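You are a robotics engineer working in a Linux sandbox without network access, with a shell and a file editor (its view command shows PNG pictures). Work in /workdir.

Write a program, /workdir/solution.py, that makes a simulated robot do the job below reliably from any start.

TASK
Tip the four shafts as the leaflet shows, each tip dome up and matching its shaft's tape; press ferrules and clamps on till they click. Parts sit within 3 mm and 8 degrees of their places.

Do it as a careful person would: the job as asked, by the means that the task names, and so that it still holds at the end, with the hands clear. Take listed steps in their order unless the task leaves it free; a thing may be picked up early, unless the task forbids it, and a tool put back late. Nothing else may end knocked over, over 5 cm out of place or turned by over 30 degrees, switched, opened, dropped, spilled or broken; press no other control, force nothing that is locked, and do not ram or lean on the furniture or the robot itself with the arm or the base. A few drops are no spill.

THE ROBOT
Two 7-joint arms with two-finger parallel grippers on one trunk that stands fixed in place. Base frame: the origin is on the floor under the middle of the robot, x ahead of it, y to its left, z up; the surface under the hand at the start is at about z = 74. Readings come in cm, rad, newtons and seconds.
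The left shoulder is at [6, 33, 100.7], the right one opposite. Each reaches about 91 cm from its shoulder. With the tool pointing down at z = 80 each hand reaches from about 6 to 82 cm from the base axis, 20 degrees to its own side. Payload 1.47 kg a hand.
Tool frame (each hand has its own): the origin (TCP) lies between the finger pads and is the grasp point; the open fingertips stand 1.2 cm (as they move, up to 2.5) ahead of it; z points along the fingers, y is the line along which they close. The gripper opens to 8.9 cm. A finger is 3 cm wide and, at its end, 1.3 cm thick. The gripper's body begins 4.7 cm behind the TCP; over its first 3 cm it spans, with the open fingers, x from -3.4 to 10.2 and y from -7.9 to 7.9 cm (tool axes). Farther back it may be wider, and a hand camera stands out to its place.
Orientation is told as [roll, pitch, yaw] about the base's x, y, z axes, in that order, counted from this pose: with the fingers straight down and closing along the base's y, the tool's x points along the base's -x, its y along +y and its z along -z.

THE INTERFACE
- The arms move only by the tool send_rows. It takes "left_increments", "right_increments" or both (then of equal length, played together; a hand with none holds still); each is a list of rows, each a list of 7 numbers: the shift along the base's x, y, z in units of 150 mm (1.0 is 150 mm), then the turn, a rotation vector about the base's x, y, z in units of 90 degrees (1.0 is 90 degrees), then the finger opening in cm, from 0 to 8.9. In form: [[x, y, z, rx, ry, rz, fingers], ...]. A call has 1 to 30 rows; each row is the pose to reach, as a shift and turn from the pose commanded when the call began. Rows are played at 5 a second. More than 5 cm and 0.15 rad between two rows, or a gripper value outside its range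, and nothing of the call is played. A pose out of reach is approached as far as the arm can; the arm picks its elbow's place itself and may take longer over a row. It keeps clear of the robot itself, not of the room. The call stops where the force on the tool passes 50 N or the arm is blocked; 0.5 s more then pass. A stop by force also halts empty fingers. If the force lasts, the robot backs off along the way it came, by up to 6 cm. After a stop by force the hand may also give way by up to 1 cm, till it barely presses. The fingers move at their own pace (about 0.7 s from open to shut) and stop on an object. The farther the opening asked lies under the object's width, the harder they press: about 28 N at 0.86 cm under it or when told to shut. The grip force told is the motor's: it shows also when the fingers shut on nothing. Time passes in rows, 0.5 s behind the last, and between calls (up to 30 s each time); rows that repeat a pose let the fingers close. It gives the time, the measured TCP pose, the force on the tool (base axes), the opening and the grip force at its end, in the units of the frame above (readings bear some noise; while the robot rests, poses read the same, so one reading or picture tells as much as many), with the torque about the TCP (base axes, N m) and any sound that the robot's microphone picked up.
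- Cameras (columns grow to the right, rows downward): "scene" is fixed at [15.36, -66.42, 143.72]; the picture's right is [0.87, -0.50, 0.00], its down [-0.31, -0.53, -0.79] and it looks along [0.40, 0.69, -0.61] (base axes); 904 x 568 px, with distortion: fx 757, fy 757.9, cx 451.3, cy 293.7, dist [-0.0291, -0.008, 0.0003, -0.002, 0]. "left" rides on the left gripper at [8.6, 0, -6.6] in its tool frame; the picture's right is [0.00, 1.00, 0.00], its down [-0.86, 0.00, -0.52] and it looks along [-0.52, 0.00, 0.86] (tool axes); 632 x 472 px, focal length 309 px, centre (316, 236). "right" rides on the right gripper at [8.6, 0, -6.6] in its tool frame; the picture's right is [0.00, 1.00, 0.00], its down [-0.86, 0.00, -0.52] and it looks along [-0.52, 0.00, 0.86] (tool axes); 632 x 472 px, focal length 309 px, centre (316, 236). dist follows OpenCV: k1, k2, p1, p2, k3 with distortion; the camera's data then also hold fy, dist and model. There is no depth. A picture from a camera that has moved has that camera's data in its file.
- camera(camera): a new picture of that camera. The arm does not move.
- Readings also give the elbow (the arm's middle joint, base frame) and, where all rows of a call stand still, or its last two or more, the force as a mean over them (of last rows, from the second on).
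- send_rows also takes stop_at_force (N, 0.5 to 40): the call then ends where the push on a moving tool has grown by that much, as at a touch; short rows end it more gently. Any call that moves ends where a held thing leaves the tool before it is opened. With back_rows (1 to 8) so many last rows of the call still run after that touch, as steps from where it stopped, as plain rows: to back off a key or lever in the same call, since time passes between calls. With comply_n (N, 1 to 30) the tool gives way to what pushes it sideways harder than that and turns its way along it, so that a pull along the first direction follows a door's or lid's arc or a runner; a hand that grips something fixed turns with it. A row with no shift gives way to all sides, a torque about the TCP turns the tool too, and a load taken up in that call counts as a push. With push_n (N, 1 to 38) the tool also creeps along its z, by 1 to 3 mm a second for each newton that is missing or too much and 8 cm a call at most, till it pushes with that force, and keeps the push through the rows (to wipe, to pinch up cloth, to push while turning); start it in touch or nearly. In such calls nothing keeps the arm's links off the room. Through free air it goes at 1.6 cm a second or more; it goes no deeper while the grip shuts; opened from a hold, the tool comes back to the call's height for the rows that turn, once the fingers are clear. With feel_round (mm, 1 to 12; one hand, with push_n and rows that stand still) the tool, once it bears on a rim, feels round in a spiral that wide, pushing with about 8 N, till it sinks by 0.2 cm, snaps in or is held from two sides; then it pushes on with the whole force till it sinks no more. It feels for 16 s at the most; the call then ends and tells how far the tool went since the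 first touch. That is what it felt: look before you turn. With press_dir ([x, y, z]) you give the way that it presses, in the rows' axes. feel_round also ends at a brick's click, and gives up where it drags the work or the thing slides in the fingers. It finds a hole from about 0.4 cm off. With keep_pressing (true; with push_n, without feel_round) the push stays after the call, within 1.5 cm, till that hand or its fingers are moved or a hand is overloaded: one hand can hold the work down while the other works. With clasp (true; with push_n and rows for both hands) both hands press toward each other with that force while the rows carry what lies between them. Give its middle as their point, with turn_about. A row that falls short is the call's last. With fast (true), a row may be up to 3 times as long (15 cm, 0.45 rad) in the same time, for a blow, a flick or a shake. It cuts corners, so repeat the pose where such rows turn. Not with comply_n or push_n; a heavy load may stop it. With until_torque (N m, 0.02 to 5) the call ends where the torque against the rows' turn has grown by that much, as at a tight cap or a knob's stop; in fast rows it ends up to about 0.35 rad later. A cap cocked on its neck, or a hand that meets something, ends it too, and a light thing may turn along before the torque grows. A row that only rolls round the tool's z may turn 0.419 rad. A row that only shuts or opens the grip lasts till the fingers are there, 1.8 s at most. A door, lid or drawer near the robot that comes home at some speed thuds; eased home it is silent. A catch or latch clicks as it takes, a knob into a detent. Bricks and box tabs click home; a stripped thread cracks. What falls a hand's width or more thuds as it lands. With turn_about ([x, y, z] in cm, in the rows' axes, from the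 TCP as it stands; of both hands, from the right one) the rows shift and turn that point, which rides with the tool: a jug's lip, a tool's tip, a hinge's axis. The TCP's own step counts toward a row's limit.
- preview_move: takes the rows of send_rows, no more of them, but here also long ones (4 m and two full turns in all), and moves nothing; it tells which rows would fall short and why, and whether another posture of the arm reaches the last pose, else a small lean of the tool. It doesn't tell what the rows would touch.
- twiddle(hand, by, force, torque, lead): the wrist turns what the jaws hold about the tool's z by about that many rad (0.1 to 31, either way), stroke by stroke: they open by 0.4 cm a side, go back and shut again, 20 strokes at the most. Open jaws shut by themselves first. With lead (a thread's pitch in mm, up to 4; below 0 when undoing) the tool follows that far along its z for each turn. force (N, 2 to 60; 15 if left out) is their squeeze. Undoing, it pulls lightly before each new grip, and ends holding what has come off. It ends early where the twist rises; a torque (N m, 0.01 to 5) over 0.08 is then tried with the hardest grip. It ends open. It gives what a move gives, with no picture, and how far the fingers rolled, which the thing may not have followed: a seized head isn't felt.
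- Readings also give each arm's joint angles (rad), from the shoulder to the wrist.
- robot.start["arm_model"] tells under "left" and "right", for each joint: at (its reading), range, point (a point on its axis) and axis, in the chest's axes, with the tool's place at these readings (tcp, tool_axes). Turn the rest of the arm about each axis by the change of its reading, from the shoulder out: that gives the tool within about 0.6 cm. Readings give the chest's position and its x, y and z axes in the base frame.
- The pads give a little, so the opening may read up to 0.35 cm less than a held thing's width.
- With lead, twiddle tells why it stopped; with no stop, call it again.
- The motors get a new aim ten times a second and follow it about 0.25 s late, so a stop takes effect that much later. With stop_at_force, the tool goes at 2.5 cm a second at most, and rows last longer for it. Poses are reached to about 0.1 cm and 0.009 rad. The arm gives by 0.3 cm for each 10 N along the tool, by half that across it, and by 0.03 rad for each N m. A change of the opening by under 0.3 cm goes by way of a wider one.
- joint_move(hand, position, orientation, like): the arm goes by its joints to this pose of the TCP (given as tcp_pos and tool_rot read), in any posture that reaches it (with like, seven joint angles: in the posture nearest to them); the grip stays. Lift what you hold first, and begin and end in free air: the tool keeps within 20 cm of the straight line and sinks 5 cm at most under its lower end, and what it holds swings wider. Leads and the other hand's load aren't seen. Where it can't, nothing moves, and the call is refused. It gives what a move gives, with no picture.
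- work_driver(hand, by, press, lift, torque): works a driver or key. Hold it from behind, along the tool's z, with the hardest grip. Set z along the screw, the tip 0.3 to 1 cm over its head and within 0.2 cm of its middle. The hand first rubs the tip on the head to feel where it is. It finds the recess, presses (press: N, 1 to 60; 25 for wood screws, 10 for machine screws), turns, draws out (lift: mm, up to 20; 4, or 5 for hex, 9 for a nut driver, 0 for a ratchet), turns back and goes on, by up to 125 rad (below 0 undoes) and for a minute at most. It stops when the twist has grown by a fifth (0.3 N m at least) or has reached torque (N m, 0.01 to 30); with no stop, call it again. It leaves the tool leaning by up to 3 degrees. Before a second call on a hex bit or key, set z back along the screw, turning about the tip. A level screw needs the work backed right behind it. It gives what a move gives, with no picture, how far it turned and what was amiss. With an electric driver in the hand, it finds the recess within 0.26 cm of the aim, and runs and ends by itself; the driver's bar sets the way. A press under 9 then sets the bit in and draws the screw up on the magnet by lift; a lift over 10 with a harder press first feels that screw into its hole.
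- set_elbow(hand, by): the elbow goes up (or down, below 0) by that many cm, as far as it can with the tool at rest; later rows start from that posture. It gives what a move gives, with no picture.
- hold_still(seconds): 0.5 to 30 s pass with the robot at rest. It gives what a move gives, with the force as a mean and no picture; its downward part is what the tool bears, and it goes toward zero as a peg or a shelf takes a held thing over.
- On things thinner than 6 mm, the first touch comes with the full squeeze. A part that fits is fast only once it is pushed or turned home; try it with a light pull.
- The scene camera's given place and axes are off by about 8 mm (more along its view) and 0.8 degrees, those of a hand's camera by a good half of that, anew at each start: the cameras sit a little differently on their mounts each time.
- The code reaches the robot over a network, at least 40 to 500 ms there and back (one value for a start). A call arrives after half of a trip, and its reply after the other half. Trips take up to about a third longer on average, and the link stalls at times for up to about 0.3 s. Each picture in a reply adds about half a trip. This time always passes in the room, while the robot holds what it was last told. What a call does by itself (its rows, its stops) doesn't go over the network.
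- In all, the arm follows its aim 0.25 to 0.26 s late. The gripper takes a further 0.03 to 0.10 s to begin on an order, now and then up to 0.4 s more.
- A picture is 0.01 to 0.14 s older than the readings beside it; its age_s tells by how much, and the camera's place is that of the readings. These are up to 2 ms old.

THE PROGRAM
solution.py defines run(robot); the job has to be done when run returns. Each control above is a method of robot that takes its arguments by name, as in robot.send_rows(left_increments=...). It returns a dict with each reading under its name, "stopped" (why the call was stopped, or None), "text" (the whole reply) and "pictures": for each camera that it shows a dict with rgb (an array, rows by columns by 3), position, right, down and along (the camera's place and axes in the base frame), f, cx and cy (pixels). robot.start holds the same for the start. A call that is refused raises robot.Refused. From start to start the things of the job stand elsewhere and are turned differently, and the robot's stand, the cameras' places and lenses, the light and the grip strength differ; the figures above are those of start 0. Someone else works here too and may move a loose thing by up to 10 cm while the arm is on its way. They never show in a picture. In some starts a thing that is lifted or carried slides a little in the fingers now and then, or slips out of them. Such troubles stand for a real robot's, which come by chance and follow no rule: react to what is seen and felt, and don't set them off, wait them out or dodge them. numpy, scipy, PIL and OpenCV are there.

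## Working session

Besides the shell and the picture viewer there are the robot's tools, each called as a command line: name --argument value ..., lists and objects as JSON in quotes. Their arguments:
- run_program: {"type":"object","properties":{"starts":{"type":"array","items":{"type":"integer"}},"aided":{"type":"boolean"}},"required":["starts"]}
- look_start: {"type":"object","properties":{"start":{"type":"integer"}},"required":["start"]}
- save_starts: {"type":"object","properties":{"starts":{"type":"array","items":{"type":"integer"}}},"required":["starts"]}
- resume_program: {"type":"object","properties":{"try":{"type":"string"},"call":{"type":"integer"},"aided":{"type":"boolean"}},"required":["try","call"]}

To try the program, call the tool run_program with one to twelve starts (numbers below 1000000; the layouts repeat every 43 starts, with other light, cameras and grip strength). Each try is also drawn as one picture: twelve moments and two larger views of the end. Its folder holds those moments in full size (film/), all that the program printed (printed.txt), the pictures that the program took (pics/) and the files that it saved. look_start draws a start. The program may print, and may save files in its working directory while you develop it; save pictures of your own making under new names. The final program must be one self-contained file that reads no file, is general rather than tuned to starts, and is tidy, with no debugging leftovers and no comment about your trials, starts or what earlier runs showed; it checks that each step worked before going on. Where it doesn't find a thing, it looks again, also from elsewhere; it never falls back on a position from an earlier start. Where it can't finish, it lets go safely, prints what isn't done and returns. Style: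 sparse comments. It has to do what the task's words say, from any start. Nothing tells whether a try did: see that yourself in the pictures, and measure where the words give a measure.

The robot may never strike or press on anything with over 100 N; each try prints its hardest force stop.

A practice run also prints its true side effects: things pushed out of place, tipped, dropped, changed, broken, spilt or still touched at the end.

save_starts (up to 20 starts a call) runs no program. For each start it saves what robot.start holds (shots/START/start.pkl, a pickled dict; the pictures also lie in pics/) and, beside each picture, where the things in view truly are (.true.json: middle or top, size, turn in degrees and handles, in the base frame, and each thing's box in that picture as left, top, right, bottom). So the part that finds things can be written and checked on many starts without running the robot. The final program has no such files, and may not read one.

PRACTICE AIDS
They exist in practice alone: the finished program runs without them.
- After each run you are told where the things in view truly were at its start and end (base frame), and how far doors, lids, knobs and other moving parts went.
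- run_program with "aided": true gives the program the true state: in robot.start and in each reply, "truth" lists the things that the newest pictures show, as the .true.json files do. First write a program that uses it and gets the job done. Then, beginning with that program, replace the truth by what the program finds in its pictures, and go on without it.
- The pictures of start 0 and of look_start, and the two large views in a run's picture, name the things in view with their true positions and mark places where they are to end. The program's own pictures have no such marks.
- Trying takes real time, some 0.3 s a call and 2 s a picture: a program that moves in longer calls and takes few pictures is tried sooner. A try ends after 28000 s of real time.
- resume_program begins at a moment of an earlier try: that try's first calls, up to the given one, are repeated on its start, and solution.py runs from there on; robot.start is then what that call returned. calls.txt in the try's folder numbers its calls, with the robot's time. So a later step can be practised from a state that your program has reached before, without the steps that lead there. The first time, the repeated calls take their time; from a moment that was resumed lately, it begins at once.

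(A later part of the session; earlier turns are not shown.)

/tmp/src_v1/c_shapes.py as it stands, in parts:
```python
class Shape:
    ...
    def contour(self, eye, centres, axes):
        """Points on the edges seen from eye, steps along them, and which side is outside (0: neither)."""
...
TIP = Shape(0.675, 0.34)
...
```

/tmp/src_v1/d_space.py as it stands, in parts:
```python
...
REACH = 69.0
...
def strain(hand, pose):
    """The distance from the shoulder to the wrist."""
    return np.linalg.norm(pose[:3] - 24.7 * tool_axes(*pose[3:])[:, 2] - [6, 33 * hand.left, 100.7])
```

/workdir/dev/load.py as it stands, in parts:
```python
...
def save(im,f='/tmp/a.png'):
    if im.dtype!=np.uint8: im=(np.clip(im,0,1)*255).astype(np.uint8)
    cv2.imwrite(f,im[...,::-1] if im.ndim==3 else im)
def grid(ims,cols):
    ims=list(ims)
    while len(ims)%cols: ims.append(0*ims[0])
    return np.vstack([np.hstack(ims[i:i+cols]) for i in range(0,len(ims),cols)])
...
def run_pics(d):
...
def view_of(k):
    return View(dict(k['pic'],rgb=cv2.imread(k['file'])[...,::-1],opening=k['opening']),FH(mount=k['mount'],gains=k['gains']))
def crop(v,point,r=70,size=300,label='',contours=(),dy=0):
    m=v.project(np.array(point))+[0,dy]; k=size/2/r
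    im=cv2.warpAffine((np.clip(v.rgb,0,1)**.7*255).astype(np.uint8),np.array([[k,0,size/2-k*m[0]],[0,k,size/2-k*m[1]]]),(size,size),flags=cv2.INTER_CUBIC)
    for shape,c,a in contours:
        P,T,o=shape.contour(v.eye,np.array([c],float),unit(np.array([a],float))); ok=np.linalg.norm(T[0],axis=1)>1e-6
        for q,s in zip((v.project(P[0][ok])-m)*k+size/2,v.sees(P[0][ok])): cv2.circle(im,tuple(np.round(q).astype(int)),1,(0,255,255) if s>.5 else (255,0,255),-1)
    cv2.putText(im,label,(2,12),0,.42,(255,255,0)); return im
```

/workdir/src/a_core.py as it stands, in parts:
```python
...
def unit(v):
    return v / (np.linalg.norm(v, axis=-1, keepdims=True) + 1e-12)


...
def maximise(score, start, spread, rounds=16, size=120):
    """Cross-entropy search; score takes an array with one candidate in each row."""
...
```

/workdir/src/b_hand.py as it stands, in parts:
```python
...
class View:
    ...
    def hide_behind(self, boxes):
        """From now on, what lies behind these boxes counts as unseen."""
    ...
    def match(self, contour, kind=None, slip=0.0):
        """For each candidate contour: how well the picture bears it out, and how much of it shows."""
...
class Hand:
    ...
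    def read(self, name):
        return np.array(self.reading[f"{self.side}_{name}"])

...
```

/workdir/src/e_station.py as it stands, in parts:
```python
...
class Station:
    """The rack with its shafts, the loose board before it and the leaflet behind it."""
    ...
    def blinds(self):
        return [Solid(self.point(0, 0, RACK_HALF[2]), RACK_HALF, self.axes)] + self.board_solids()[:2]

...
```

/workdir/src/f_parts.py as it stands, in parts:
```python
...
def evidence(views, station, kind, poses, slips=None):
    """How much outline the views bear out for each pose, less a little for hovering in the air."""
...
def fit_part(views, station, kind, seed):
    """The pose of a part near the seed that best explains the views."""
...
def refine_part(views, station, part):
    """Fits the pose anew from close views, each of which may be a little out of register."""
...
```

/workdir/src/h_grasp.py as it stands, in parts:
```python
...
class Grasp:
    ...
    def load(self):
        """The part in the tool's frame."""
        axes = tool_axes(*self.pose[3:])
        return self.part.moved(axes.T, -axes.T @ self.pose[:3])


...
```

```bash
cd /workdir; python3 - <<'P'
exec(open('dev/load.py').read())
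class H: left=-1
r=np.random.default_rng(1); L=-1
for k in range(46):
    while True:
        pose = np.array([r.uniform(25, 58), L * r.uniform(-22, 24), r.uniform(90, 93), L * r.uniform(-30, 285), r.choice([0, 0, 20, 10, -20, -45])])
        if strain(H, pose) < REACH: break
    if k>=39: print(k,pose,strain(H,pose))
import re
for s in (3,4,8,27):
    q=np.array([eval(l[l.rindex('['):]) for l in open(f'runs/015_start{s}/log.txt') if l.startswith('    [pic')])
    print(s,q.min(0),q.max(0))
P
grep -n "1401.8" -A8 runs/015_start4/log.txt | cut -c1-150; grep -n "1446.5" -A8 runs/015_start4/log.txt | cut -c1-150;  grep -n "1494.8" -A8 runs/015_start4/log.txt | cut -c1-150
```

```text
39 [  25.87    1.45   91.12 -120.28  -20.  ] 34.15646920594956
40 [ 29.21  11.76  91.69 -92.15 -20.  ] 45.222353406682466
41 [  44.97  -17.62   92.2  -159.57  -20.  ] 36.540060901177704
42 [ 34.49 -14.01  90.75   6.31 -45.  ] 50.9527400696321
43 [  42.82  -13.6    91.59 -162.65  -45.  ] 26.02295955365502
44 [  26.12   13.41   92.02 -149.73   10.  ] 56.31535025205689
45 [48.67  9.29 90.4  15.51 20.  ] 54.42133470782045
3 [-2.06 -1.24 -2.17  0.99 -0.75  0.2  -3.06] [3.05 0.98 2.41 2.83 1.54 1.88 1.62]
4 [ 0.57 -1.76 -2.37  1.21 -2.6   0.21 -3.07] [ 3.06  1.24 -0.03  3.01  1.    2.09  2.77]
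8 [ 0.81 -1.7  -2.66  1.47 -1.84  0.27 -3.05] [ 3.06  1.04 -0.46  2.96  1.19  1.54  2.41]
27 [-0.95 -1.17 -2.32  0.86 -2.94 -1.66 -2.69] [2.95 1.31 1.8  3.13 1.02 1.54 3.07]
657:===== 1 1 1401.8
658-    [pic 193] [ 34.21  14.33  83.8  180.    10.  ] [2.557, 0.264, -2.019, 2.538, 0.41, 0.92, 0.215]
659-    [pic 194] [36.08 15.1  83.8  45.   10.  ] [2.756, 0.37, -2.096, 2.672, 0.244, 0.651, -1.92]
660-  preview [ 36.25  13.78  83.8  -30.    10.  ] left hand would fall short: row 3, 4 (row 3: joint 1, 7 at its end (1 is at the shoulder); short by
661-    [pic 195] [ 36.36  14.05  83.8  -15.    10.  ] [3.014, 0.321, -2.37, 2.756, 0.347, 0.478, -3.07]
662-  top votes green [-0.47  0.03 -0.88] [-11.66]
663-inspect 3 green [35.66 14.37 74.73] [ 0.47 -0.03  0.88] 28 0.52 True <green [35.6, 14.3, 74.7] 90>
664-  colour green 1.0
665-plan move True 0.2 [ 35.74  14.36  76.98  -3.68 -15.  ] [-0.5  0.   2.2] gap 0.07 12.78 [34.89 14.33 76.72  0.   -2.22] [35.31 14.33 74.34] [0. 0.
673:===== 1 1 1446.5
674-    [pic 198] [36.4  14.33 83.46  0.   10.  ] [1.468, -0.346, -0.941, 2.717, -0.7, 0.593, -2.032]
675-    [pic 199] [ 34.76  15.27  83.46 120.    10.  ] [1.295, -0.133, -0.703, 2.55, -0.215, 0.866, -0.297]
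676-    [pic 200] [ 34.76  13.38  83.46 240.    10.  ] [1.094, -0.204, -0.59, 2.66, 0.099, 0.66, 1.478]
677-  top votes green [ 0.56 -0.   -0.83] [-14.39]
678-inspect 3 green [35.58 14.46 74.7 ] [-0.56  0.    0.83] 34 0.51 True <green [35.3, 14.4, 74.7] 90>
679-  colour green 1.0
680-plan move True 0.17 [ 35.39  14.46  76.97 179.95 -20.  ] [-0.6  0.   2.2] gap 0.07 18.97 [ 36.77  14.33  76.71 180.    -1.03] [36.21 14.33 74.34] 
681-    [pic 201] [ 35.39  14.46  83.74 179.95 -20.  ] [0.946, -0.328, -0.4, 2.85, -0.834, 0.414, 1.283]
688:===== 1 1 1494.8
689-    [pic 203] [ 35.11  14.33  83.46 180.    10.  ] [1.222, -0.11, -0.7, 2.529, 0.023, 0.85, 0.511]
690-    [pic 204] [36.75 15.27 83.46 60.   10.  ] [1.337, -0.178, -0.74, 2.606, -0.45, 0.738, -1.145]
691-    [pic 205] [ 37.15  13.78  83.46 -30.    10.  ] [1.557, -0.389, -1.091, 2.712, -0.693, 0.538, -2.611]
692-  top votes green [-0.46  0.23  0.86] [26.22]
693-inspect 3 green [36.44 14.54 74.62] [-0.46  0.23  0.86] 31 0.48 True <green [36.2, 14.4, 74.7] 90>
694-  colour green 1.0
695-plan move True 0.53 [ 35.82  14.86  77.02 152.94 -45.  ] [-1.2  0.   2.2] gap 0.22 16.05 [ 43.4   -0.08  78.01   0.   -28.95] [43.39 -0.08 75.34] 
696-    [pic 206] [ 35.82  14.86  83.71 152.94 -45.  ] [1.508, -1.019, -1.426, 3.011, -2.307, 0.731, 1.524]
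```

```bash
cd /workdir; cat > /tmp/t1.py <<'P'
exec(open('/workdir/dev/load.py').read())
K=run_pics('/workdir/runs/015_start4')
ims=[]
for ids,c,a in (((193,194,195),[35.66,14.37,74.73],[.47,-.03,.88]),((198,199,200),[35.58,14.46,74.7],[-.56,0,.83]),((203,204,205),[36.44,14.54,74.62],[-.46,.23,.86])):
    for i in ids:
        v=view_of(K[i]); ims.append(crop(v,c,r=35,size=220,label=str(i))); ims.append(crop(v,c,r=35,size=220,contours=[(TIP,c,a)]))
save(grid(ims,6))
P
python3 /tmp/t1.py
```

```text
(no output)
```

View /tmp/a.png

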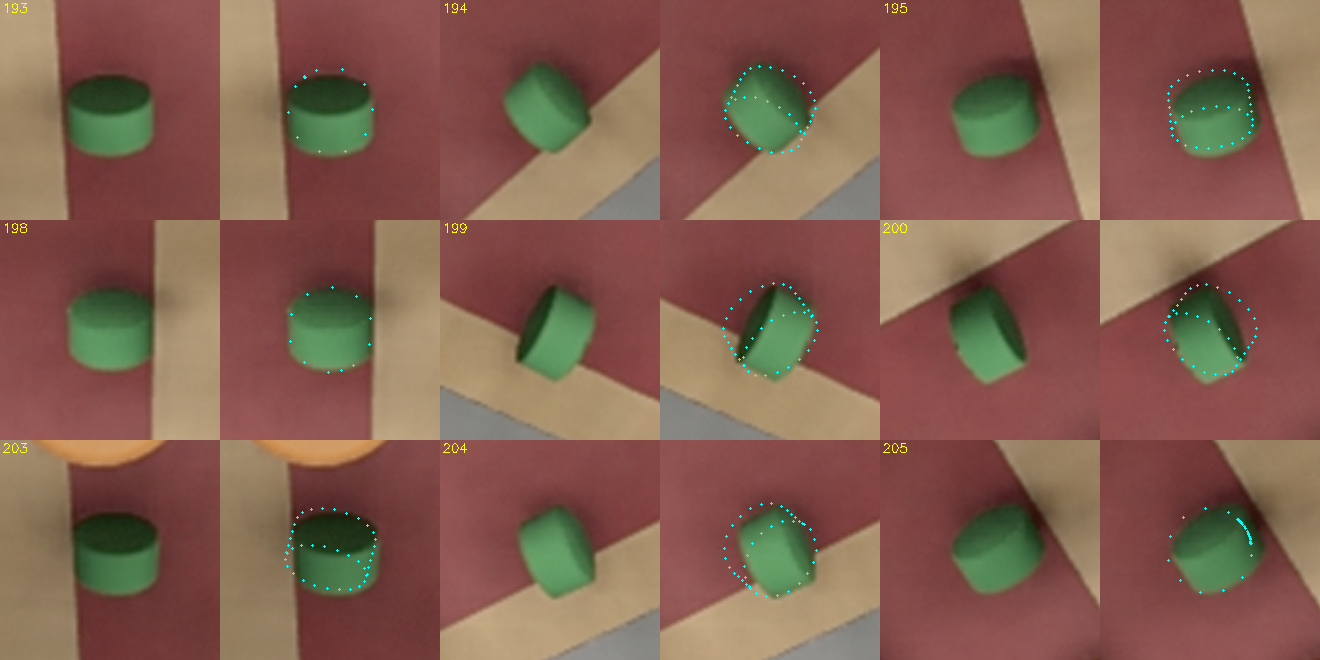

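```bash
cd /workdir; cat > /tmp/t1.py <<'P'
exec(open('/workdir/dev/load.py').read())
K=run_pics('/workdir/runs/015_start4')
st=Station(np.array([54.29,-.09,74]),0); st.board=np.array([41.3,.08,74,0])
for ids,c,a in (((193,194,195),[35.66,14.37,74.73],[.47,-.03,.88]),((198,199,200),[35.58,14.46,74.7],[-.56,0,.83]),((203,204,205),[36.44,14.54,74.62],[-.46,.23,.86])):
    vs=[view_of(K[i]) for i in ids]
    for v in vs: v.hide_behind(st.blinds())
    p=np.array([[*c,*a]]); print('fitted',evidence(vs,st,'green',p),[np.array(v.match(TIP.contour(v.eye,p[:,:3],unit(p[:,3:])),'green')).ravel() for v in vs])
    b,s=maximise(lambda p:evidence(vs,st,'green',p),[*c,1,0,0],[.1,.1,.1,.1,.1,.1]); p=b[None]
    print('true',b,s,[np.array(v.match(TIP.contour(v.eye,p[:,:3],unit(p[:,3:])),'green')).ravel() for v in vs])
    for k in range(3):
        f=fit_part(vs,st,'green',np.array(c)); print('  fit',f.centre,f.axis,f.score)
    r=refine_part(vs,st,f); print('  refined',r.centre,r.axis,r.score,[v.centre for v in vs])
P
OMP_NUM_THREADS=1 python3 /tmp/t1.py
```

```text
fitted [0.17] [array([52.45, 85.42]), array([ 54.89, 119.83]), array([ 48.35, 117.01])]
true [35.66 14.37 74.79  1.12 -0.01  0.05] 0.1568443440978168 [array([ 58.72, 120.72]), array([ 53.63, 112.73]), array([ 46.77, 115.86])]
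  fit [35.64 14.36 74.66] [0.26 0.06 0.96] 0.44111308725958576
  fit [35.64 14.36 74.66] [0.26 0.06 0.96] 0.4414561825817905
  fit [35.65 14.36 74.67] [0.26 0.07 0.96] 0.44148603480916654
  refined [35.63 14.37 74.72] [ 0.47 -0.04  0.88] 0.5217172269795408 [array([315.26, 236.5 ]), array([315.19, 234.54]), array([317.43, 237.37])]
fitted [0.22] [array([61.9 , 84.59]), array([ 60.31, 123.63]), array([ 54.61, 121.56])]
true [35.5  14.46 74.78  1.01 -0.02 -0.01] 0.2136399229675058 [array([ 58.79, 120.53]), array([ 62.68, 112.82]), array([ 57.4 , 111.68])]
  fit [35.56 14.46 74.73] [-0.56  0.01  0.83] 0.5094438349785626
  fit [35.57 14.46 74.72] [ 0.56 -0.01 -0.83] 0.5059850753192983
  fit [35.5  14.46 74.78] [-1.    0.02  0.01] 0.4898212341982031
  refined [35.5  14.46 74.78] [-1.    0.02  0.02] 0.4969880774975664 [array([316.22, 235.87]), array([315.63, 235.45]), array([316.08, 235.75])]
fitted [0.13] [array([ 48.76, 119.01]), array([ 52.47, 125.9 ]), array([45.77, 93.36])]
true [36.42 14.58 74.67  1.09 -0.11  0.05] 0.12780239257723294 [array([ 50.58, 121.3 ]), array([ 51.07, 108.88]), array([ 47.17, 117.04])]
  fit [36.42 14.53 74.66] [-0.45  0.25  0.86] 0.4177448407725452
  fit [36.41 14.61 74.55] [-0.34  0.23 -0.91] 0.4015174555717532
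  fit [36.42 14.54 74.67] [-0.47  0.26  0.84] 0.4257588670157989
  refined [36.39 14.6  74.56] [ 0.32 -0.13  0.94] 0.45700791719389927 [array([317.36, 235.1 ]), array([318.33, 235.04]), array([317.15, 235.47])]
```

```bash
cd /workdir; cat > dev/cases.py <<'P'
# inspect cases of the aided runs: (run, kind, kept pictures, rack, board, first guess, truth)
import re
def nums(s): return np.array([float(x) for x in re.findall(r'-?\d+\.?\d*(?:e-?\d+)?',s)])
def inspect_cases(d):
    K=run_pics(d); out=[]; pics=[]
    for l in open(d+'/log.txt'):
        if l.startswith('    [pic'): pics.append(int(l.split()[1][:-1]))
        if l.startswith('ready'): b=re.findall(r'\[[^\]]*\]',l); rack=nums(b[2]); board=nums(b[3])
        if l.startswith('stock'): board=nums(re.findall(r'\[[^\]]*\]',l)[1])
        m=re.match(r'inspect 3 (\w+) (\[.*?\]) (\[.*?\]) .*<(\w+) (\[.*?\]) (\S+)>',l)
        if m and np.linalg.norm(nums(m[2])-nums(m[5]))<1.5:
            ks=[dict(K[i],truth=None) for i in pics[-3:]]
            out.append(dict(run=d.split('/')[-1],ids=pics[-3:],kind=m[1],ks=ks,rack=rack,board=board,guess=nums(m[2]),axis=nums(m[3]),centre=nums(m[5]),tilt=float(m[6])))
    return out
def case_views(c):
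    st=Station(c['rack'],0); st.board=c['board']; vs=[view_of(k) for k in c['ks']]
    for v in vs: v.hide_behind(st.blinds())
    return vs,st
P
cat > /tmp/t2.py <<'P'
exec(open('/workdir/dev/load.py').read()); exec(open('/workdir/dev/cases.py').read())
C=[c for d in sorted(glob.glob('/workdir/runs/01[45]_*')) for c in inspect_cases(d)]
pickle.dump(C,open('/tmp/I.pkl','wb'))
for c in C:
    lean=np.degrees(np.arccos(c['axis'][2]/np.linalg.norm(c['axis'])))
    if c['tilt']>3 or abs(lean-c['tilt'])>4: print(c['run'],c['ids'],c['kind'],c['guess']-c['centre'],round(lean),c['tilt'])
print(len(C))
P
OMP_NUM_THREADS=1 python3 /tmp/t2.py; ls -la /tmp/*.pkl | head -30
```

```text
-rw-r--r-- 1 agent agent      20516 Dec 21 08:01 /tmp/A.pkl
-rw-r--r-- 1 agent agent 1216120213 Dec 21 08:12 /tmp/C.pkl
-rw-r--r-- 1 agent agent  492364450 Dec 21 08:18 /tmp/P.pkl
-rw-r--r-- 1 agent agent       4479 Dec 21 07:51 /tmp/R1.pkl
-rw-r--r-- 1 agent agent       4479 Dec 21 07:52 /tmp/R11.pkl
-rw-r--r-- 1 agent agent       4479 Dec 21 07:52 /tmp/R13.pkl
-rw-r--r-- 1 agent agent       4479 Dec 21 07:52 /tmp/R14.pkl
-rw-r--r-- 1 agent agent       4479 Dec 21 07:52 /tmp/R15.pkl
-rw-r--r-- 1 agent agent       4479 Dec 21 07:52 /tmp/R17.pkl
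-rw-r--r-- 1 agent agent       4479 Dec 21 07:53 /tmp/R19.pkl
-rw-r--r-- 1 agent agent       4479 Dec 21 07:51 /tmp/R2.pkl
-rw-r--r-- 1 agent agent       4479 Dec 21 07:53 /tmp/R23.pkl
-rw-r--r-- 1 agent agent       4479 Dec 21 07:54 /tmp/R27.pkl
-rw-r--r-- 1 agent agent       4479 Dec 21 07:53 /tmp/R28.pkl
-rw-r--r-- 1 agent agent       4479 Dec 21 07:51 /tmp/R3.pkl
-rw-r--r-- 1 agent agent       4479 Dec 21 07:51 /tmp/R7.pkl
-rw-r--r-- 1 agent agent       4479 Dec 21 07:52 /tmp/R8.pkl
-rw-r--r-- 1 agent agent    2229817 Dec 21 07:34 /tmp/S.pkl
-rw-r--r-- 1 agent agent   10744775 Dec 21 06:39 /tmp/ba.pkl
-rw-r--r-- 1 agent agent        196 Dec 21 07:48 /tmp/m1.pkl
-rw-r--r-- 1 agent agent        196 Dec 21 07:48 /tmp/m11.pkl
-rw-r--r-- 1 agent agent        196 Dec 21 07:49 /tmp/m13.pkl
-rw-r--r-- 1 agent agent        196 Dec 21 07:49 /tmp/m14.pkl
-rw-r--r-- 1 agent agent        196 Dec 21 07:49 /tmp/m15.pkl
-rw-r--r-- 1 agent agent        196 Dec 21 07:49 /tmp/m17.pkl
-rw-r--r-- 1 agent agent        196 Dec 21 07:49 /tmp/m19.pkl
-rw-r--r-- 1 agent agent        196 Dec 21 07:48 /tmp/m2.pkl
-rw-r--r-- 1 agent agent        196 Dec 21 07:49 /tmp/m23.pkl
-rw-r--r-- 1 agent agent        196 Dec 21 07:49 /tmp/m27.pkl
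-rw-r--r-- 1 agent agent        196 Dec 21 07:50 /tmp/m28.pklTraceback (most recent call last):
  File "/tmp/t2.py", line 2, in <module>
    C=[c for d in sorted(glob.glob('/workdir/runs/01[45]_*')) for c in inspect_cases(d)]
                                                                       ~~~~~~~~~~~~~^^^
  File "<string>", line 5, in inspect_cases
  File "<string>", line 49, in run_pics
FileNotFoundError: [Errno 2] No such file or directory: '/workdir/runs/014_start3/kept.pkl'
```

```bash
cd /workdir; sed -i 's/01\[45\]_/015_/' /tmp/t2.py; OMP_NUM_THREADS=1 python3 /tmp/t2.py; python3 - <<'P'
exec(open('/workdir/dev/load.py').read())
K=run_pics('/workdir/runs/015_start4'); print([t for t in K[193]['truth'] if 'green' in t['name']])
P
```

```text
015_start27 [40, 41, 42] ferrule [ 0.06 -0.13 -0.01] 89 90.0
015_start27 [48, 49, 50] ferrule [ 0.02 -0.05 -0.01] 91 90.0
015_start27 [60, 61, 62] ferrule [-0.03 -0.12 -0.01] 91 90.0
015_start27 [72, 73, 74] ferrule [ 0.03 -0.01 -0.07] 91 90.0
015_start27 [84, 85, 86] ferrule [ 0.03 -0.07 -0.06] 91 90.0
015_start27 [97, 98, 99] ferrule [-0.03 -0.05 -0.05] 90 90.0
015_start27 [110, 111, 112] ferrule [ 0.   -0.04 -0.12] 91 90.0
015_start27 [115, 116, 117] ferrule [-0.02 -0.01  0.09] 89 90.0
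015_start27 [126, 127, 128] black [-0.02 -0.08  0.  ] 41 41.0
015_start27 [139, 140, 141] green [ 0.07 -0.07 -0.1 ] 89 90.0
015_start27 [207, 208, 209] brown [-0.03 -0.11  0.02] 4 0.0
015_start27 [229, 230, 231] brown [ 0.05 -0.05  0.09] 4 0.0
015_start3 [157, 158, 159] clamp [-0.11  0.05 -0.1 ] 89 90.0
015_start4 [188, 189, 190] green [0.16 0.06 0.07] 179 180.0
015_start4 [193, 194, 195] green [0.06 0.07 0.03] 28 90.0
015_start4 [198, 199, 200] green [0.28 0.06 0.  ] 34 90.0
015_start4 [203, 204, 205] green [ 0.24  0.14 -0.08] 31 90.0
015_start4 [208, 209, 210] green [0.06 0.03 0.03] 89 90.0
015_start4 [213, 214, 215] green [0.17 0.13 0.06] 90 90.0
015_start4 [319, 320, 321] clamp [-0.79  0.7  -0.02] 149 39.0
015_start4 [340, 341, 342] clamp [0.15 0.08 0.02] 38 39.0
015_start8 [32, 33, 34] ferrule [-0.04  0.07  0.07] 90 90.0
015_start8 [46, 47, 48] ferrule [ 0.   -0.04  0.07] 89 90.0
015_start8 [51, 52, 53] ferrule [-0.06  0.04 -0.11] 88 90.0
015_start8 [151, 152, 153] clamp [-0.15  0.    0.01] 38 39.0
92
[{'name': 'green cue tip', 'centre': [35.6, 14.3, 74.7], 'size': [1.4, 1.4, 0.8], 'yaw': -91.0, 'tilt': 90, 'foot_top_z': [73.9, 75.5]}]
```

```bash
cd /workdir; grep -v '^   [a-z]' runs/015_start4/log.txt | sed 's/right hand would fall short//; s/left hand would fall short//; s/(1 is at the shoulder)//' | awk '/pic 318\]/{f=1} /pic 346\]/{f=0} f' | grep -v preview | cut -c1-170 | grep -v '\[pic'; echo; grep -v '^   [a-z]' runs/015_start27/log.txt | sed 's/right hand would fall short//; s/left hand would fall short//; s/(1 is at the shoulder)//' | awk '/pic 39\]/{f=1} /pic 125\]/{f=0} f' | grep -v '\[pic' | cut -c1-190
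```

```text
stock ['black', 'green', 'brown', 'blue'] 11.0 [39.67  0.07 74.   -0.61] 6 missing [] 
===== 2 1 2270.5
  top votes clamp [0.18 0.48 0.86] [-6.]
inspect 3 clamp [48.91 -2.9  76.48] [-0.18 -0.48 -0.86] 149 0.32 True <orange [49.7, -3.6, 76.5] 39>
  colour clamp 0.45
stock ['black', 'green', 'brown', 'blue'] 11.0 [39.72  0.08 74.   -0.53] 0 missing [] 
===== 2 1 2324.5
  top votes clamp [ 0. -0. -1.] [-3.53]
inspect 3 clamp [31.66  8.4  76.21] [-0.  0.  1.] 0 0.49 True <orange [31.6, 8.4, 76.3] 0>
  colour clamp 0.92
plan 0.0 [ 31.66   8.4   79.5  160.     0.  ] [0.  0.  3.2] 3.56
  intruder 0.0
hover [0.05 0.04 0.  ] 0.41 [0.11 0.04 0.15] <orange [31.6, 8.4, 76.3] 0>
  grip 2.07 21.9 [-0.9  0.3  0.3] 0.03
  shafts [ 0.28  0.02 -0.1 ] 0.46
  tip on shaft [-0.12  0.02  0.  ] 0.45 <green [54.3, -3.5, 82.1] 0>
  colour green 1.0
  load clamp [-0.17  0.02  0.04 -1.01] 0.38
  shafts [ 0.28  0.02 -0.12] 0.44
aim [-0.12  0.04 -2.46] [54.13 -3.58 87.99] <orange [54.4, -3.6, 87.3] 1> [54.63 -3.61 87.2 ]
  load clamp [-0.15  0.02  0.03 -0.7 ] 0.38
  shafts [0.2  0.14 0.03] 0.45
aim [ 0.06  0.02 -1.01] [54.19 -3.56 87.97] <orange [54.2, -3.5, 85.8] 1> [54.39 -3.47 85.89]
  load clamp [-0.13  0.02  0.03 -0.38] 0.38
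  shafts [ 0.13  0.3  -0.04] 0.45
aim [ 0.09  0.04 -0.58] [54.25 -3.53 88.  ] <orange [54.3, -3.5, 85.4] 1> [54.31 -3.33 85.39]
CLAMP first 1.6
  rows {'stop_at_force': 5} 2389.9 [54.12 -3.53 84.5 ] [0.3 0.2 0.6] ['heard: snap', ' row 10 : asked']
  rows {'push_n': 12} 2391.4 [54.12 -3.54 84.49] [-0.9  4.6 12.8] []
CLAMP end 3.5 True
  shafts [ 0.14  0.13 -0.02] 0.49
  window 0.13 0.51
===== 2 2 2400.2
  top votes clamp [ 0.62 -0.02  0.79] [3.01]
inspect 3 clamp [49.85 -3.52 76.52] [ 0.62 -0.02  0.79] 38 0.49 True <orange [49.7, -3.6, 76.5] 39>
  colour clamp 0.9
plan move True 0.39 [ 50.16  -3.53  80.01 178.6    5.  ] [0.  0.  3.5] gap 3.31 -37.99 [ 39.75  -0.57  80.23 195.   -32.99] [41.59 -0.08 77.3 ] [0. 0. 1.]
  intruder 0.0
hover [-0.04  0.12  0.  ] 0.29 [0.17 0.12 0.16] <orange [49.7, -3.6, 76.5] 39>
  grip 2.07 24.1 [0.5 0.3 0.8] 0.07
  rows {'stop_at_force': 4} 2437.2 [39.87 -0.65 80.34] [0.2 0.7 0.2] [' row 8 : asked']
  set down True [ 0.01 -0.02  0.11  0.    0.  ]
===== 2 2 2442.4

  load ferrule [-0.16 -0.01  0.03  1.26] 0.37
  shafts [ 0.09 -0.03 -0.15] 0.48
aim [-0.06  0.09 -1.43] [44.24  3.56 84.33] <white [44.4, 3.4, 83.4] 0> [44.48  3.33 83.31]
  rows {'stop_at_force': 4} 266.7 [44.19  3.53 84.37] [ 0.  -0.2 -0.8] [' row 5 : asked']
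  rows {'push_n': 12, 'feel_round': 4} 269.0 [44.23  3.43 83.12] [-1.3  0.4  0.2] ['the right tool went since the first touch: [-0.03, -0.03, -0.07]', 'heard: snap', ' row 2 : it sank and be
  rows {'push_n': 12} 270.4 [44.23  3.44 83.11] [-4.4 -4.1 12.8] []
===== 0 3 274.2
  top votes ferrule [ 0.01  1.   -0.01] [-1.36]
inspect 3 ferrule [ 37.66 -12.53  74.59] [-0.01 -1.    0.01] 89 0.66 True <white [37.6, -12.4, 74.6] 90>
  colour ferrule 0.9
make room clamp [ 34.26 -15.06  75.99]
  top votes clamp [-0. -0. -1.] [-4.01]
inspect 3 clamp [ 34.18 -14.97  76.19] [0. 0. 1.] 0 0.51 True <orange [34.2, -15.0, 76.3] 0>
  colour clamp 0.9
plan move False 0.06 [  34.18  -14.97   79.89 -105.      0.  ] [0.  0.  3.7] gap 3.5 0 [  33.42   -0.09   81.   -180.      0.  ] [33.42 -0.09 77.3 ] [0. 0. 1.]
  intruder 0.0
hover [-0.   -0.03  0.  ] 0.49 [-0.01 -0.09 -0.19] <orange [34.2, -15.0, 76.3] 0>
  grip 2.09 27.7 [-0.3  0.2  0.4] -0.03
  rows {'stop_at_force': 4} 335.0 [33.33 -0.   80.91] [ 0.8  0.2 -0.7] [' row 9 : asked']
  set down True [-0.02  0.   -0.09  0.    0.  ]
===== 0 3 339.6
  top votes ferrule [0.26 0.97 0.01] [-1.09]
inspect 3 ferrule [ 37.12 -15.45  74.69] [-0.26 -0.97 -0.01] 90 0.64 True <white [37.1, -15.4, 74.7] 90>
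  colour ferrule 0.95
plan move True 1.82 [  36.64  -17.24   76.68 -104.87  -60.  ] [-0.8   0.    2.59] gap 0.09 83.47 [  27.05   14.29   77.07 -180.     23.47] [25.29 14.29 74.94] [0. 0. 1.]
  intruder 0.0
  rows {'stop_at_force': 4} 371.8 [ 36.55 -17.23  79.2 ] [1.1 2.1 1.3] [' row 10 : asked']
TROUBLE the hand met something
===== 0 3 371.8
stock ['black', 'green', 'brown', 'blue'] 11.4 [31.26 -0.14 74.    0.28] 0 missing [] 
  top votes ferrule [0.26 0.96 0.01] [-1.18 -3.45]
inspect 3 ferrule [ 37.07 -15.52  74.69] [-0.26 -0.96 -0.01] 90 0.61 True <white [37.1, -15.4, 74.7] 90>
  colour ferrule 0.93
  preview [24.42 14.3  77.07  0.   23.33] : row 11 (row 11: the arm would meet the other arm; short by 5.5 cm and 0.0 rad; another posture of the arm reaches the last pose)
plan move True 2.83 [  36.58  -17.3    76.68 -105.36  -60.  ] [-0.8   0.    2.59] gap 0.09 83.33 [29.82 14.31 77.07  0.   23.33] [31.59 14.31 74.94] [0. 0. 1.]
  intruder 0.0
  rows {'stop_at_force': 4} 456.0 [ 36.64 -17.26  79.27] [-0.1  0.7  0.5] [' row 10 : asked']
TROUBLE the hand met something
===== 0 3 456.0
stock ['black', 'green', 'brown', 'blue'] 11.4 [31.22 -0.07 74.    0.21] 0 missing [] 
  top votes ferrule [0.26 0.97 0.02] [-0.37 -3.57]
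inspect 3 ferrule [ 37.13 -15.41  74.63] [-0.26 -0.97 -0.02] 91 0.64 True <white [37.1, -15.4, 74.7] 90>
  colour ferrule 0.99
  preview [24.4  14.3  77.05  0.   23.93] : row 10, 11 (row 10: the arm would meet the other arm; short by 0.6 cm and 0.0 rad; another posture of the arm reaches the last pose)
plan move True 3.84 [  36.66  -17.19   76.62 -104.88  -60.  ] [-0.8   0.    2.59] gap 0.1 83.93 [29.8  14.31 77.05  0.   23.93] [31.59 14.31 74.94] [0. 0. 1.]
  intruder 0.0
  rows {'stop_at_force': 4} 540.9 [ 36.76 -17.16  79.13] [-0.2  0.3  0.2] [' row 11 : asked']
TROUBLE the hand met something
===== 0 3 540.9
stock ['black', 'green', 'brown', 'blue'] 11.4 [31.24 -0.04 74.    0.27] 0 missing [] 
  top votes ferrule [-0.27 -0.96 -0.01] [3.07 2.63]
inspect 3 ferrule [ 37.13 -15.47  74.64] [-0.27 -0.96 -0.01] 91 0.63 True <white [37.1, -15.4, 74.7] 90>
  colour ferrule 0.96
plan move False 1.82 [ 37.13 -15.47  76.74 -15.43   0.  ] [0.  0.  2.1] gap 0.25 0.0 [ 33.43  -5.49  77.75 -90.     0.  ] [33.43 -5.49 75.64] [-1. -0. -0.]
  intruder 0.0
hover [ 0.09 -0.06  0.  ] 0.5 [ 0.01 -0.12  0.  ] <white [37.1, -15.4, 74.7] 90>
  rows {'stop_at_force': 4} 624.1 [ 37.13 -15.58  77.5 ] [ 0.  -1.   1.2] [' row 4 : asked']
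TROUBLE the fingers met something
===== 0 3 624.1
stock ['black', 'green', 'brown', 'blue'] 11.4 [31.22 -0.12 74.    0.38] 0 missing [] 
  top votes ferrule [0.26 0.97 0.  ] [-2.58 -4.45]
inspect 3 ferrule [ 37.07 -15.45  74.65] [-0.26 -0.97 -0.  ] 90 0.63 True <white [37.1, -15.4, 74.7] 90>
  colour ferrule 0.98
plan move False 2.81 [ 37.07 -15.45  76.75 -15.13   0.  ] [0.  0.  2.1] gap 0.24 0.0 [ 33.43  -5.49  77.74 -90.     0.  ] [33.43 -5.49 75.64] [-1. -0. -0.]
  intruder 0.0
hover [-0.09 -0.15  0.  ] 0.45 [-0.12 -0.16 -0.19] <white [37.1, -15.4, 74.7] 90>
  rows {'stop_at_force': 4} 709.3 [ 37.12 -15.4   77.41] [-0.6  0.3  0.2] [' row 5 : asked']
TROUBLE the fingers met something
===== 0 3 709.3
stock ['black', 'green', 'brown', 'blue'] 11.4 [31.24 -0.18 74.    0.35] 0 missing [] 
  top votes ferrule [0.26 0.97 0.01] [-0.46 -3.54]
inspect 3 ferrule [ 37.1  -15.44  74.58] [-0.26 -0.97 -0.01] 90 0.62 True <white [37.1, -15.4, 74.7] 90>
  colour ferrule 0.97
  preview [  25.48   14.29   76.93 -180.      5.  ] : row 8, 9, 10 (row 8: joint 6, 7 at its end ; short by 6.4 cm and 0.279 rad; another posture of the arm reaches the last pose)
  preview [  30.88   14.31   76.93 -180.      5.  ] : row 8, 9, 10 (row 8: joint 6, 7 at its end ; short by 6.2 cm and 0.279 rad; another posture of the arm reaches the last pose)
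  preview [  36.28   14.32   76.93 -180.      5.  ] : row 8, 9, 10 (row 8: joint 6, 7 at its end ; short by 6.5 cm and 0.279 rad; another posture of the arm reaches the last pose)
  preview [  29.08   14.35   76.93 -165.      5.  ] : row 8, 9, 10 (row 8: joint 6, 7 at its end ; short by 3.6 cm and 0.122 rad; another posture of the arm reaches the last pose)
  preview [  33.58   14.36   76.93 -165.      5.  ] : row 8, 9, 10 (row 8: joint 6, 7 at its end ; short by 3.8 cm and 0.14 rad; another posture of the arm reaches the last pose)
  preview [  37.18   14.37   76.93 -165.      5.  ] : row 8, 9, 10 (row 8: joint 6, 7 at its end ; short by 4.6 cm and 0.175 rad; another posture of the arm reaches the last pose)
  preview [  31.78   14.26   76.93 -195.      5.  ] : row 8, 9, 10 (row 8: joint 6, 7 at its end ; short by 8.4 cm and 0.454 rad; another posture of the arm reaches the last pose)
  preview [  29.06   14.4    76.93 -150.      5.  ] : row 7, 8, 9 (row 7: joint 6, 7 at its end ; short by 0.8 cm and 0.017 rad; another posture of the arm reaches the last pose)
plan move False 3.34 [  37.15  -15.25   76.87 -104.96    5.  ] [0.   0.   2.29] gap 0.32 0 [  29.93   14.45   76.93 -135.      5.  ] [29.79 14.3  74.64] [-0.71 -0.71 -0.  ]
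  intruder 0.0
hover [-0.06 -0.03  0.  ] 0.46 [-0.    0.03 -0.01] <white [37.1, -15.4, 74.7] 90>
  grip 1.27 27.7 [-0.6  0.1  0.1] 0.04
  rows {'stop_at_force': 4} 810.4 [29.84 14.46 76.92] [-0.2 -0.4  0.7] [' row 9 : asked']
  set down True [-0.02 -0.   -0.01  0.    0.  ]
===== 0 3 814.6
  preview [  29.53   13.34   82.47 -105.     20.  ] : row 2, 3 (row 2: joint 6, 7 at its end ; short by 0.5 cm and 0.349 rad; another posture of the arm reaches the last pose)
  preview [  29.79   15.3    82.47 -270.     20.  ] : row 3, 4, 5, 6, 7 (row 3: joint 6 at its end ; short by 0.3 cm and 0.698 rad; another posture of the arm reaches the last pose)
  preview [ 30.04  13.34  82.47 -75.    20.  ] : row 3, 4 (row 3: joint 6 at its end ; short by 0.1 cm and 0.192 rad; another posture of the arm reaches the last pose)
  preview [ 29.79  13.31  82.47 -90.    20.  ] : row 3, 4 (row 3: joint 6 at its end ; short by 0.3 cm and 0.401 rad; another posture of the arm reaches the last pose)
  preview [  29.5    15.36   83.76 -255.     10.  ] : row 3, 4, 5, 6 (row 3: joint 6 at its end ; short by 0.5 cm and 0.593 rad; another posture of the arm reaches the last pose)
  preview [  29.53   13.34   82.47 -105.     20.  ] : row 3, 4 (row 3: joint 6 at its end ; short by 0.4 cm and 0.593 rad; another posture of the arm reaches the last pose)
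  top votes ferrule [-0.7  -0.72  0.01] [6.]
inspect 3 ferrule [29.78 14.49 74.69] [-0.7  -0.72  0.01] 89 0.64 True <white [29.8, 14.5, 74.6] 90>
  colour ferrule 0.85
plan move True 1.4 [29.08 13.77 76.9  45.77 15.  ] [-0.4   0.    2.39] gap 0.06 -75.4 [  24.3    14.3    76.59 -180.    -60.4 ] [26.19 14.3  74.94] [0. 0. 1.]
  intruder 0.0
hover [ 0.08 -0.1   0.  ] 0.49 [ 0.04 -0.14  0.04] <white [29.8, 14.5, 74.6] 90>
  grip 1.26 28.0 [0.1 0.  0.4] 0.14
  preview [  24.3    14.3    83.49 -180.    -60.4 ] : row 5 (row 5: the arm would meet the robot's body; short by 0.4 cm and 0.471 rad; another posture of the arm reaches the last pose)
  preview [  24.3    14.3    83.49 -180.    -60.4 ] : row 5 (row 5: the arm would meet the robot's body; short by 0.4 cm and 0.471 rad; another posture of the arm reaches the last pose)
  rows {'stop_at_force': 4} 861.9 [35.18 14.69 76.65] [0.1 0.8 0.8] [' row 8 : asked']
  set down True [ 0.01 -0.02  0.06  0.    0.  ]
===== 0 3 865.9
  top votes ferrule [-0.01  0.   -1.  ] [-5.27]
inspect 3 ferrule [36.88 14.25 74.89] [ 0.01 -0.    1.  ] 0 0.66 True <white [36.9, 14.3, 74.9] 0>
  colour ferrule 0.5
plan 0.01 [36.88 14.25 77.34  0.    0.  ] [0.   0.   2.41] 2.78
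  intruder 0.0
hover [-0.14 -0.09  0.  ] 0.51 [-0.09 -0.12 -0.05] <white [36.9, 14.3, 74.9] 0>
  grip 1.27 27.9 [-0.3  0.4  0.5] -0.02
```

```bash
cd /workdir; for s in 3 4 8 27; do echo == $s; grep -B2 "tip on shaft" runs/015_start$s/log.txt | grep -v '^--' | grep -v "  shafts" | sed 's/\] \[.*//' | paste - - | cut -c1-170; done
```

```text
== 3
    [pic 80	  tip on shaft [0.14 0.03 0.  ] 0.47 <black [54.5, -10.5, 82.1] 0>
    [pic 88	  tip on shaft [-0.1   0.21  0.  ] 0.47 <green [54.2, -3.3, 82.1] 0>
    [pic 96	  tip on shaft [0.1 0.  0. ] 0.48 <brown [54.4, 3.5, 82.1] 0>
    [pic 104	  tip on shaft [ 0.06 -0.01  0.  ] 0.46 <blue [54.4, 10.5, 82.1] 0>
    [pic 110	  tip on shaft [-0.17  0.05  0.  ] 0.47 <black [54.5, -10.5, 82.1] 0>
    [pic 120	  tip on shaft [-0.18  0.22  0.  ] 0.48 <green [54.2, -3.3, 82.1] 0>
    [pic 136	  tip on shaft [-0.08 -0.05  0.  ] 0.47 <green [54.3, -3.6, 82.1] 0>
    [pic 142	  tip on shaft [-0.16 -0.03  0.  ] 0.46 <green [54.3, -3.6, 82.1] 0>
    [pic 152	  tip on shaft [-0.18  0.04  0.  ] 0.42 <brown [54.4, 3.5, 82.1] 0>
    [pic 167	  tip on shaft [ 0.03 -0.02  0.  ] 0.45 <blue [54.4, 10.5, 82.1] 0>
== 4
    [pic 187	  tip on shaft [-0.02 -0.    0.  ] 0.49 <black [54.3, -10.5, 82.1] 0>
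    [pic 225	  tip on shaft [-0.    0.01  0.  ] 0.48 <green [54.3, -3.5, 82.1] 0>
    [pic 233	  tip on shaft [-0.02 -0.02  0.  ] 0.53 <brown [54.3, 3.5, 82.1] 0>
    [pic 253	  tip on shaft [ 0.02 -0.    0.  ] 0.5 <blue [54.4, 10.5, 82.1] 0>
    [pic 290	  tip on shaft [-0.06 -0.    0.  ] 0.42 <black [54.3, -10.5, 82.1] 0>
    [pic 335	  tip on shaft [-0.12  0.02  0.  ] 0.45 <green [54.3, -3.5, 82.1] 0>
    [pic 350	  tip on shaft [-0.38 -0.02  0.  ] 0.41 <brown [54.3, 3.5, 82.1] 0>
    [pic 366	  tip on shaft [-0.  0.  0.] 0.51 <brown [54.3, 3.5, 82.1] 0>
    [pic 372	  tip on shaft [-0.27  0.01  0.  ] 0.43 <brown [54.3, 3.5, 82.1] 0>
    [pic 382	  tip on shaft [0.02 0.01 0.  ] 0.46 <blue [54.4, 10.5, 82.1] 0>
== 8
    [pic 71	  tip on shaft [ 0.06 -0.    0.  ] 0.47 <black [49.4, -15.5, 82.1] 0>
    [pic 79	  tip on shaft [-0.01  0.08  0.  ] 0.48 <green [49.3, -8.4, 82.1] 0>
    [pic 87	  tip on shaft [ 0.05 -0.01  0.  ] 0.48 <brown [49.4, -1.5, 82.1] 0>
    [pic 116	  tip on shaft [-0.02 -0.01  0.  ] 0.48 <blue [49.3, 5.5, 82.1] 0>
    [pic 122	  tip on shaft [-0.19 -0.01  0.  ] 0.46 <black [49.4, -15.5, 82.1] 0>
    [pic 132	  tip on shaft [-0.05  0.1   0.  ] 0.45 <green [49.3, -8.4, 82.1] 0>
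    [pic 136	  tip on shaft [-0.09  0.06  0.  ] 0.45 <green [49.3, -8.5, 82.1] 0>
    [pic 146	  tip on shaft [-0.23 -0.03  0.  ] 0.42 <brown [49.4, -1.5, 82.1] 0>
    [pic 161	  tip on shaft [-0.07  0.01  0.  ] 0.44 <blue [49.3, 5.5, 82.1] 0>
== 27
    [pic 138	  tip on shaft [ 0.06 -0.01  0.  ] 0.52 <black [44.4, -10.5, 82.1] 0>
    [pic 151	  tip on shaft [ 0.04 -0.05  0.  ] 0.53 <green [44.3, -3.6, 82.1] 0>
    [pic 159	  tip on shaft [ 0.   -0.01  0.  ] 0.52 <brown [44.3, 3.5, 82.1] 0>
    [pic 172	  tip on shaft [-0.   -0.01  0.  ] 0.49 <blue [44.3, 10.5, 82.1] 0>
    [pic 178	  tip on shaft [-0.25  0.    0.  ] 0.45 <black [44.4, -10.5, 82.1] 0>
    [pic 188	  tip on shaft [-0.09 -0.04  0.  ] 0.44 <green [44.3, -3.6, 82.1] 0>
    [pic 198	  tip on shaft [-0.31  0.    0.  ] 0.43 <brown [44.3, 3.5, 82.1] 0>
    [pic 214	  tip on shaft [ 0.02 -0.04  0.  ] 0.53 <brown [44.3, 3.5, 82.1] 0>
    [pic 220	  tip on shaft [-0.36 -0.02  0.  ] 0.43 <brown [44.3, 3.5, 82.1] 0>
    [pic 236	  tip on shaft [ 0.01 -0.01  0.  ] 0.52 <brown [44.3, 3.5, 82.1] 0>
    [pic 242	  tip on shaft [-0.31 -0.01  0.  ] 0.42 <brown [44.3, 3.5, 82.1] 0>
    [pic 258	  tip on shaft [0.02 0.   0.  ] 0.52 <brown [44.3, 3.5, 82.1] 0>
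    [pic 264	  tip on shaft [-0.3   0.01  0.  ] 0.43 <brown [44.3, 3.5, 82.1] 0>
    [pic 280	  tip on shaft [ 0.   -0.01  0.  ] 0.53 <brown [44.3, 3.5, 82.1] 0>
    [pic 286	  tip on shaft [-0.08  0.01  0.  ] 0.43 <brown [44.3, 3.5, 82.1] 0>
    [pic 296	  tip on shaft [-0.06 -0.01  0.  ] 0.45 <blue [44.3, 10.5, 82.1] 0>
```

```bash
cd /workdir; cat > /tmp/t1.py <<'P'
exec(open('/workdir/dev/load.py').read())
ims=[]
for s,ids,c in ((27,(178,188,198,220,296),None),(4,(290,335,350,372,382),None),(3,(80,88,96,104,120),None)):
    K=run_pics(f'/workdir/runs/015_start{s}')
    for i in ids:
        v=view_of(K[i]); t=min([t for t in K[i]['truth'] if 'cue tip' in t['name']],key=lambda t:np.linalg.norm(t['centre']-v.tcp))
        ims.append(crop(v,t['centre'],r=45,size=260,label=f'{s} {i}'))
save(grid(ims,5))
P
python3 /tmp/t1.py; grep -v '^   [a-z]' runs/015_start3/log.txt | awk '/pic 73\]/{f=1} /pic 90\]/{f=0} f' | cut -c1-170; grep -B12 "fingers met" runs/015_start3/log.txt | cut -c1-170
```

```text
    [pic 73] [48.41 16.84 83.46 90.   10.  ] [1.677, 0.724, -1.358, 2.164, 0.654, 0.983, -1.625]
    [pic 74] [ 47.47  15.2   83.46 210.    10.  ] [1.593, 0.962, -1.492, 2.082, 1.075, 1.41, 0.148]
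    [pic 75] [ 49.36  15.2   83.46 -30.    10.  ] [-0.71, 0.218, 1.079, 2.391, -0.346, 0.485, -3.025]
  top votes black [-0.03 -0.02  1.  ] [4.87]
inspect 3 black [48.4  15.78 74.27] [-0.03 -0.02  1.  ] 2 0.52 True <black [48.4, 15.7, 74.4] 0>
  colour black 1.0
plan 0.99 [48.4  16.23 76.75 90.    0.  ] [0.45 0.   2.41] 2.15
    [pic 76] [48.4  16.23 83.4  90.    0.  ] [-0.34, 0.209, 0.733, 2.262, -0.225, 0.74, -1.019]
  intruder 0.0
    [pic 77] [48.4  16.23 77.78 90.    0.  ] [-0.293, 0.374, 0.663, 2.274, -0.422, 0.614, -0.881]
hover [-0.04  0.11  0.  ] 0.39 [ 0.05  0.11 -0.05] <black [48.4, 15.7, 74.4] 0>
  grip 1.3 15.2 [0.  0.5 0.5] -0.29
    [pic 78] [ 54.7  -10.59  85.8   -0.24   0.  ] [0.222, 0.909, 0.829, 1.272, -0.674, 1.232, -2.066]
  load black [-0.06 -0.   -0.01 -0.01] 0.33
  shafts [-0.02  0.12 -0.12] 0.46
aim [ 0.13  0.16 -1.44] [ 54.83 -10.43  84.36] <black [54.0, -10.7, 83.8] 1> [ 54.11 -10.6   83.41]
    [pic 79] [ 54.83 -10.43  85.06  -0.24   0.  ] [0.216, 0.915, 0.824, 1.281, -0.679, 1.218, -2.068]
  load black [-0.03 -0.   -0.02  0.32] 0.36
  shafts [ 0.05  0.31 -0.15] 0.44
aim [-0.05 -0.13 -0.76] [ 54.78 -10.56  84.3 ] <black [54.2, -10.4, 83.1] 1> [ 54.36 -10.13  82.71]
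  rows {'stop_at_force': 3} 551.8 [ 54.86 -10.5   84.24] [0.7 0.  1.1] [' row 8 : asked']
    [pic 80] [ 54.38 -10.5   85.8   -0.24   0.  ] [0.223, 0.888, 0.808, 1.295, -0.651, 1.213, -2.08]
  shafts [-0.05  0.27  0.03] 0.44
  tip on shaft [0.14 0.03 0.  ] 0.47 <black [54.5, -10.5, 82.1] 0>
  colour black 1.0
===== 1 1 576.3
    [pic 81] [33.51  2.93 83.45  0.   10.  ] [-0.372, -0.162, 1.272, 2.559, 0.03, 0.517, -2.258]
    [pic 82] [ 31.87   3.88  83.45 120.    10.  ] [-0.874, -0.571, 1.674, 2.304, 0.6, 1.065, -0.648]
    [pic 83] [ 31.87   1.99  83.45 240.    10.  ] [-0.796, -0.864, 1.496, 2.412, 1.187, 1.197, 1.025]
  top votes green [-0.02  0.02  1.  ] [3.06]
inspect 3 green [32.39  2.93 74.32] [-0.02  0.02  1.  ] 1 0.52 True <green [32.4, 2.8, 74.4] 0>
  colour green 1.0
plan 0.25 [ 31.94   2.93  76.75 180.     0.  ] [0.45 0.   2.41] 2.85
    [pic 84] [ 31.94   2.93  83.37 180.     0.  ] [-0.744, -0.792, 1.536, 2.402, 0.965, 1.061, 0.161]
  intruder 0.0
    [pic 85] [ 31.94   2.93  77.78 180.     0.  ] [-0.871, -0.806, 1.752, 2.412, 1.094, 0.939, 0.103]
hover [ 0.04 -0.08  0.  ] 0.33 [-0.1  -0.05 -0.08] <green [32.4, 2.8, 74.4] 0>
  grip 1.32 13.0 [ 0.2 -0.2  0.7] 0.1
    [pic 86] [54.76 -3.6  85.83 -0.24  0.  ] [-1.939, -0.707, 2.409, 1.555, 0.51, 1.07, -2.796]
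  load green [-0.19 -0.01  0.01  0.83] 0.37
  shafts [-0.04  0.13 -0.1 ] 0.45
aim [-0.28  0.07 -1.32] [54.48 -3.53 84.51] <green [54.5, -3.6, 83.5] 0> [54.53 -3.51 83.31]
    [pic 87] [54.48 -3.53 85.21 -0.24  0.  ] [-1.932, -0.705, 2.409, 1.576, 0.513, 1.052, -2.8]
  load green [-0.2  -0.01  0.    0.46] 0.35
  shafts [-0.05  0.15 -0.16] 0.46
aim [-0.04 -0.08 -0.8 ] [54.44 -3.61 84.41] <green [54.3, -3.4, 83.0] 0> [54.28 -3.34 82.73]
  rows {'stop_at_force': 3} 625.4 [54.45 -3.42 84.36] [ 0.2  0.8 -0.6] [' row 6 : asked']
    [pic 88] [54.2  -3.59 85.9  -0.24  0.  ] [-1.895, -0.693, 2.37, 1.59, 0.525, 1.065, -2.806]
  shafts [-0.07  0.12 -0.16] 0.42
  tip on shaft [-0.1   0.21  0.  ] 0.47 <green [54.2, -3.3, 82.1] 0>
  colour green 0.85
===== 1 2 651.0
    [pic 89] [ 37.96 -14.34  83.48   0.    10.  ] [-1.388, -0.597, 2.327, 1.892, 0.384, 0.752, -2.354]
    [pic 60] [49.46 15.76 83.44  0.   10.  ] [0.216, 0.115, 0.171, 2.405, -0.197, 0.456, -2.578]
    [pic 61] [ 47.82  16.71  83.44 120.    10.  ] [0.394, 0.232, 0.024, 2.147, -0.147, 0.92, -0.527]
    [pic 62] [ 47.82  14.82  83.44 240.    10.  ] [0.463, 0.182, -0.122, 2.239, 0.291, 0.78, 1.182]
  top votes black [ 0.01  0.01 -1.  ] [-6.71]
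inspect 3 black [48.36 15.84 74.29] [-0.01 -0.01  1.  ] 1 0.53 True <black [48.4, 15.7, 74.4] 0>
  colour black 1.0
plan 0.57 [ 48.36  15.84  76.75 180.     0.  ] [0.   0.   2.41] 2.85
    [pic 63] [ 48.36  15.84  83.37 180.     0.  ] [0.436, 0.162, -0.052, 2.26, 0.016, 0.73, 0.377]
  intruder 0.0
    [pic 64] [ 48.36  15.84  77.78 180.     0.  ] [0.485, 0.29, -0.099, 2.285, 0.056, 0.578, 0.349]
hover [-0.03 -0.01  0.  ] 0.34 [0.   0.13 0.16] <black [48.4, 15.7, 74.4] 0>
  rows {'stop_at_force': 4} 445.0 [48.2  15.7  77.45] [ 0.4  0.2 -0.2] [' row 3 : asked']
TROUBLE the fingers met something
```

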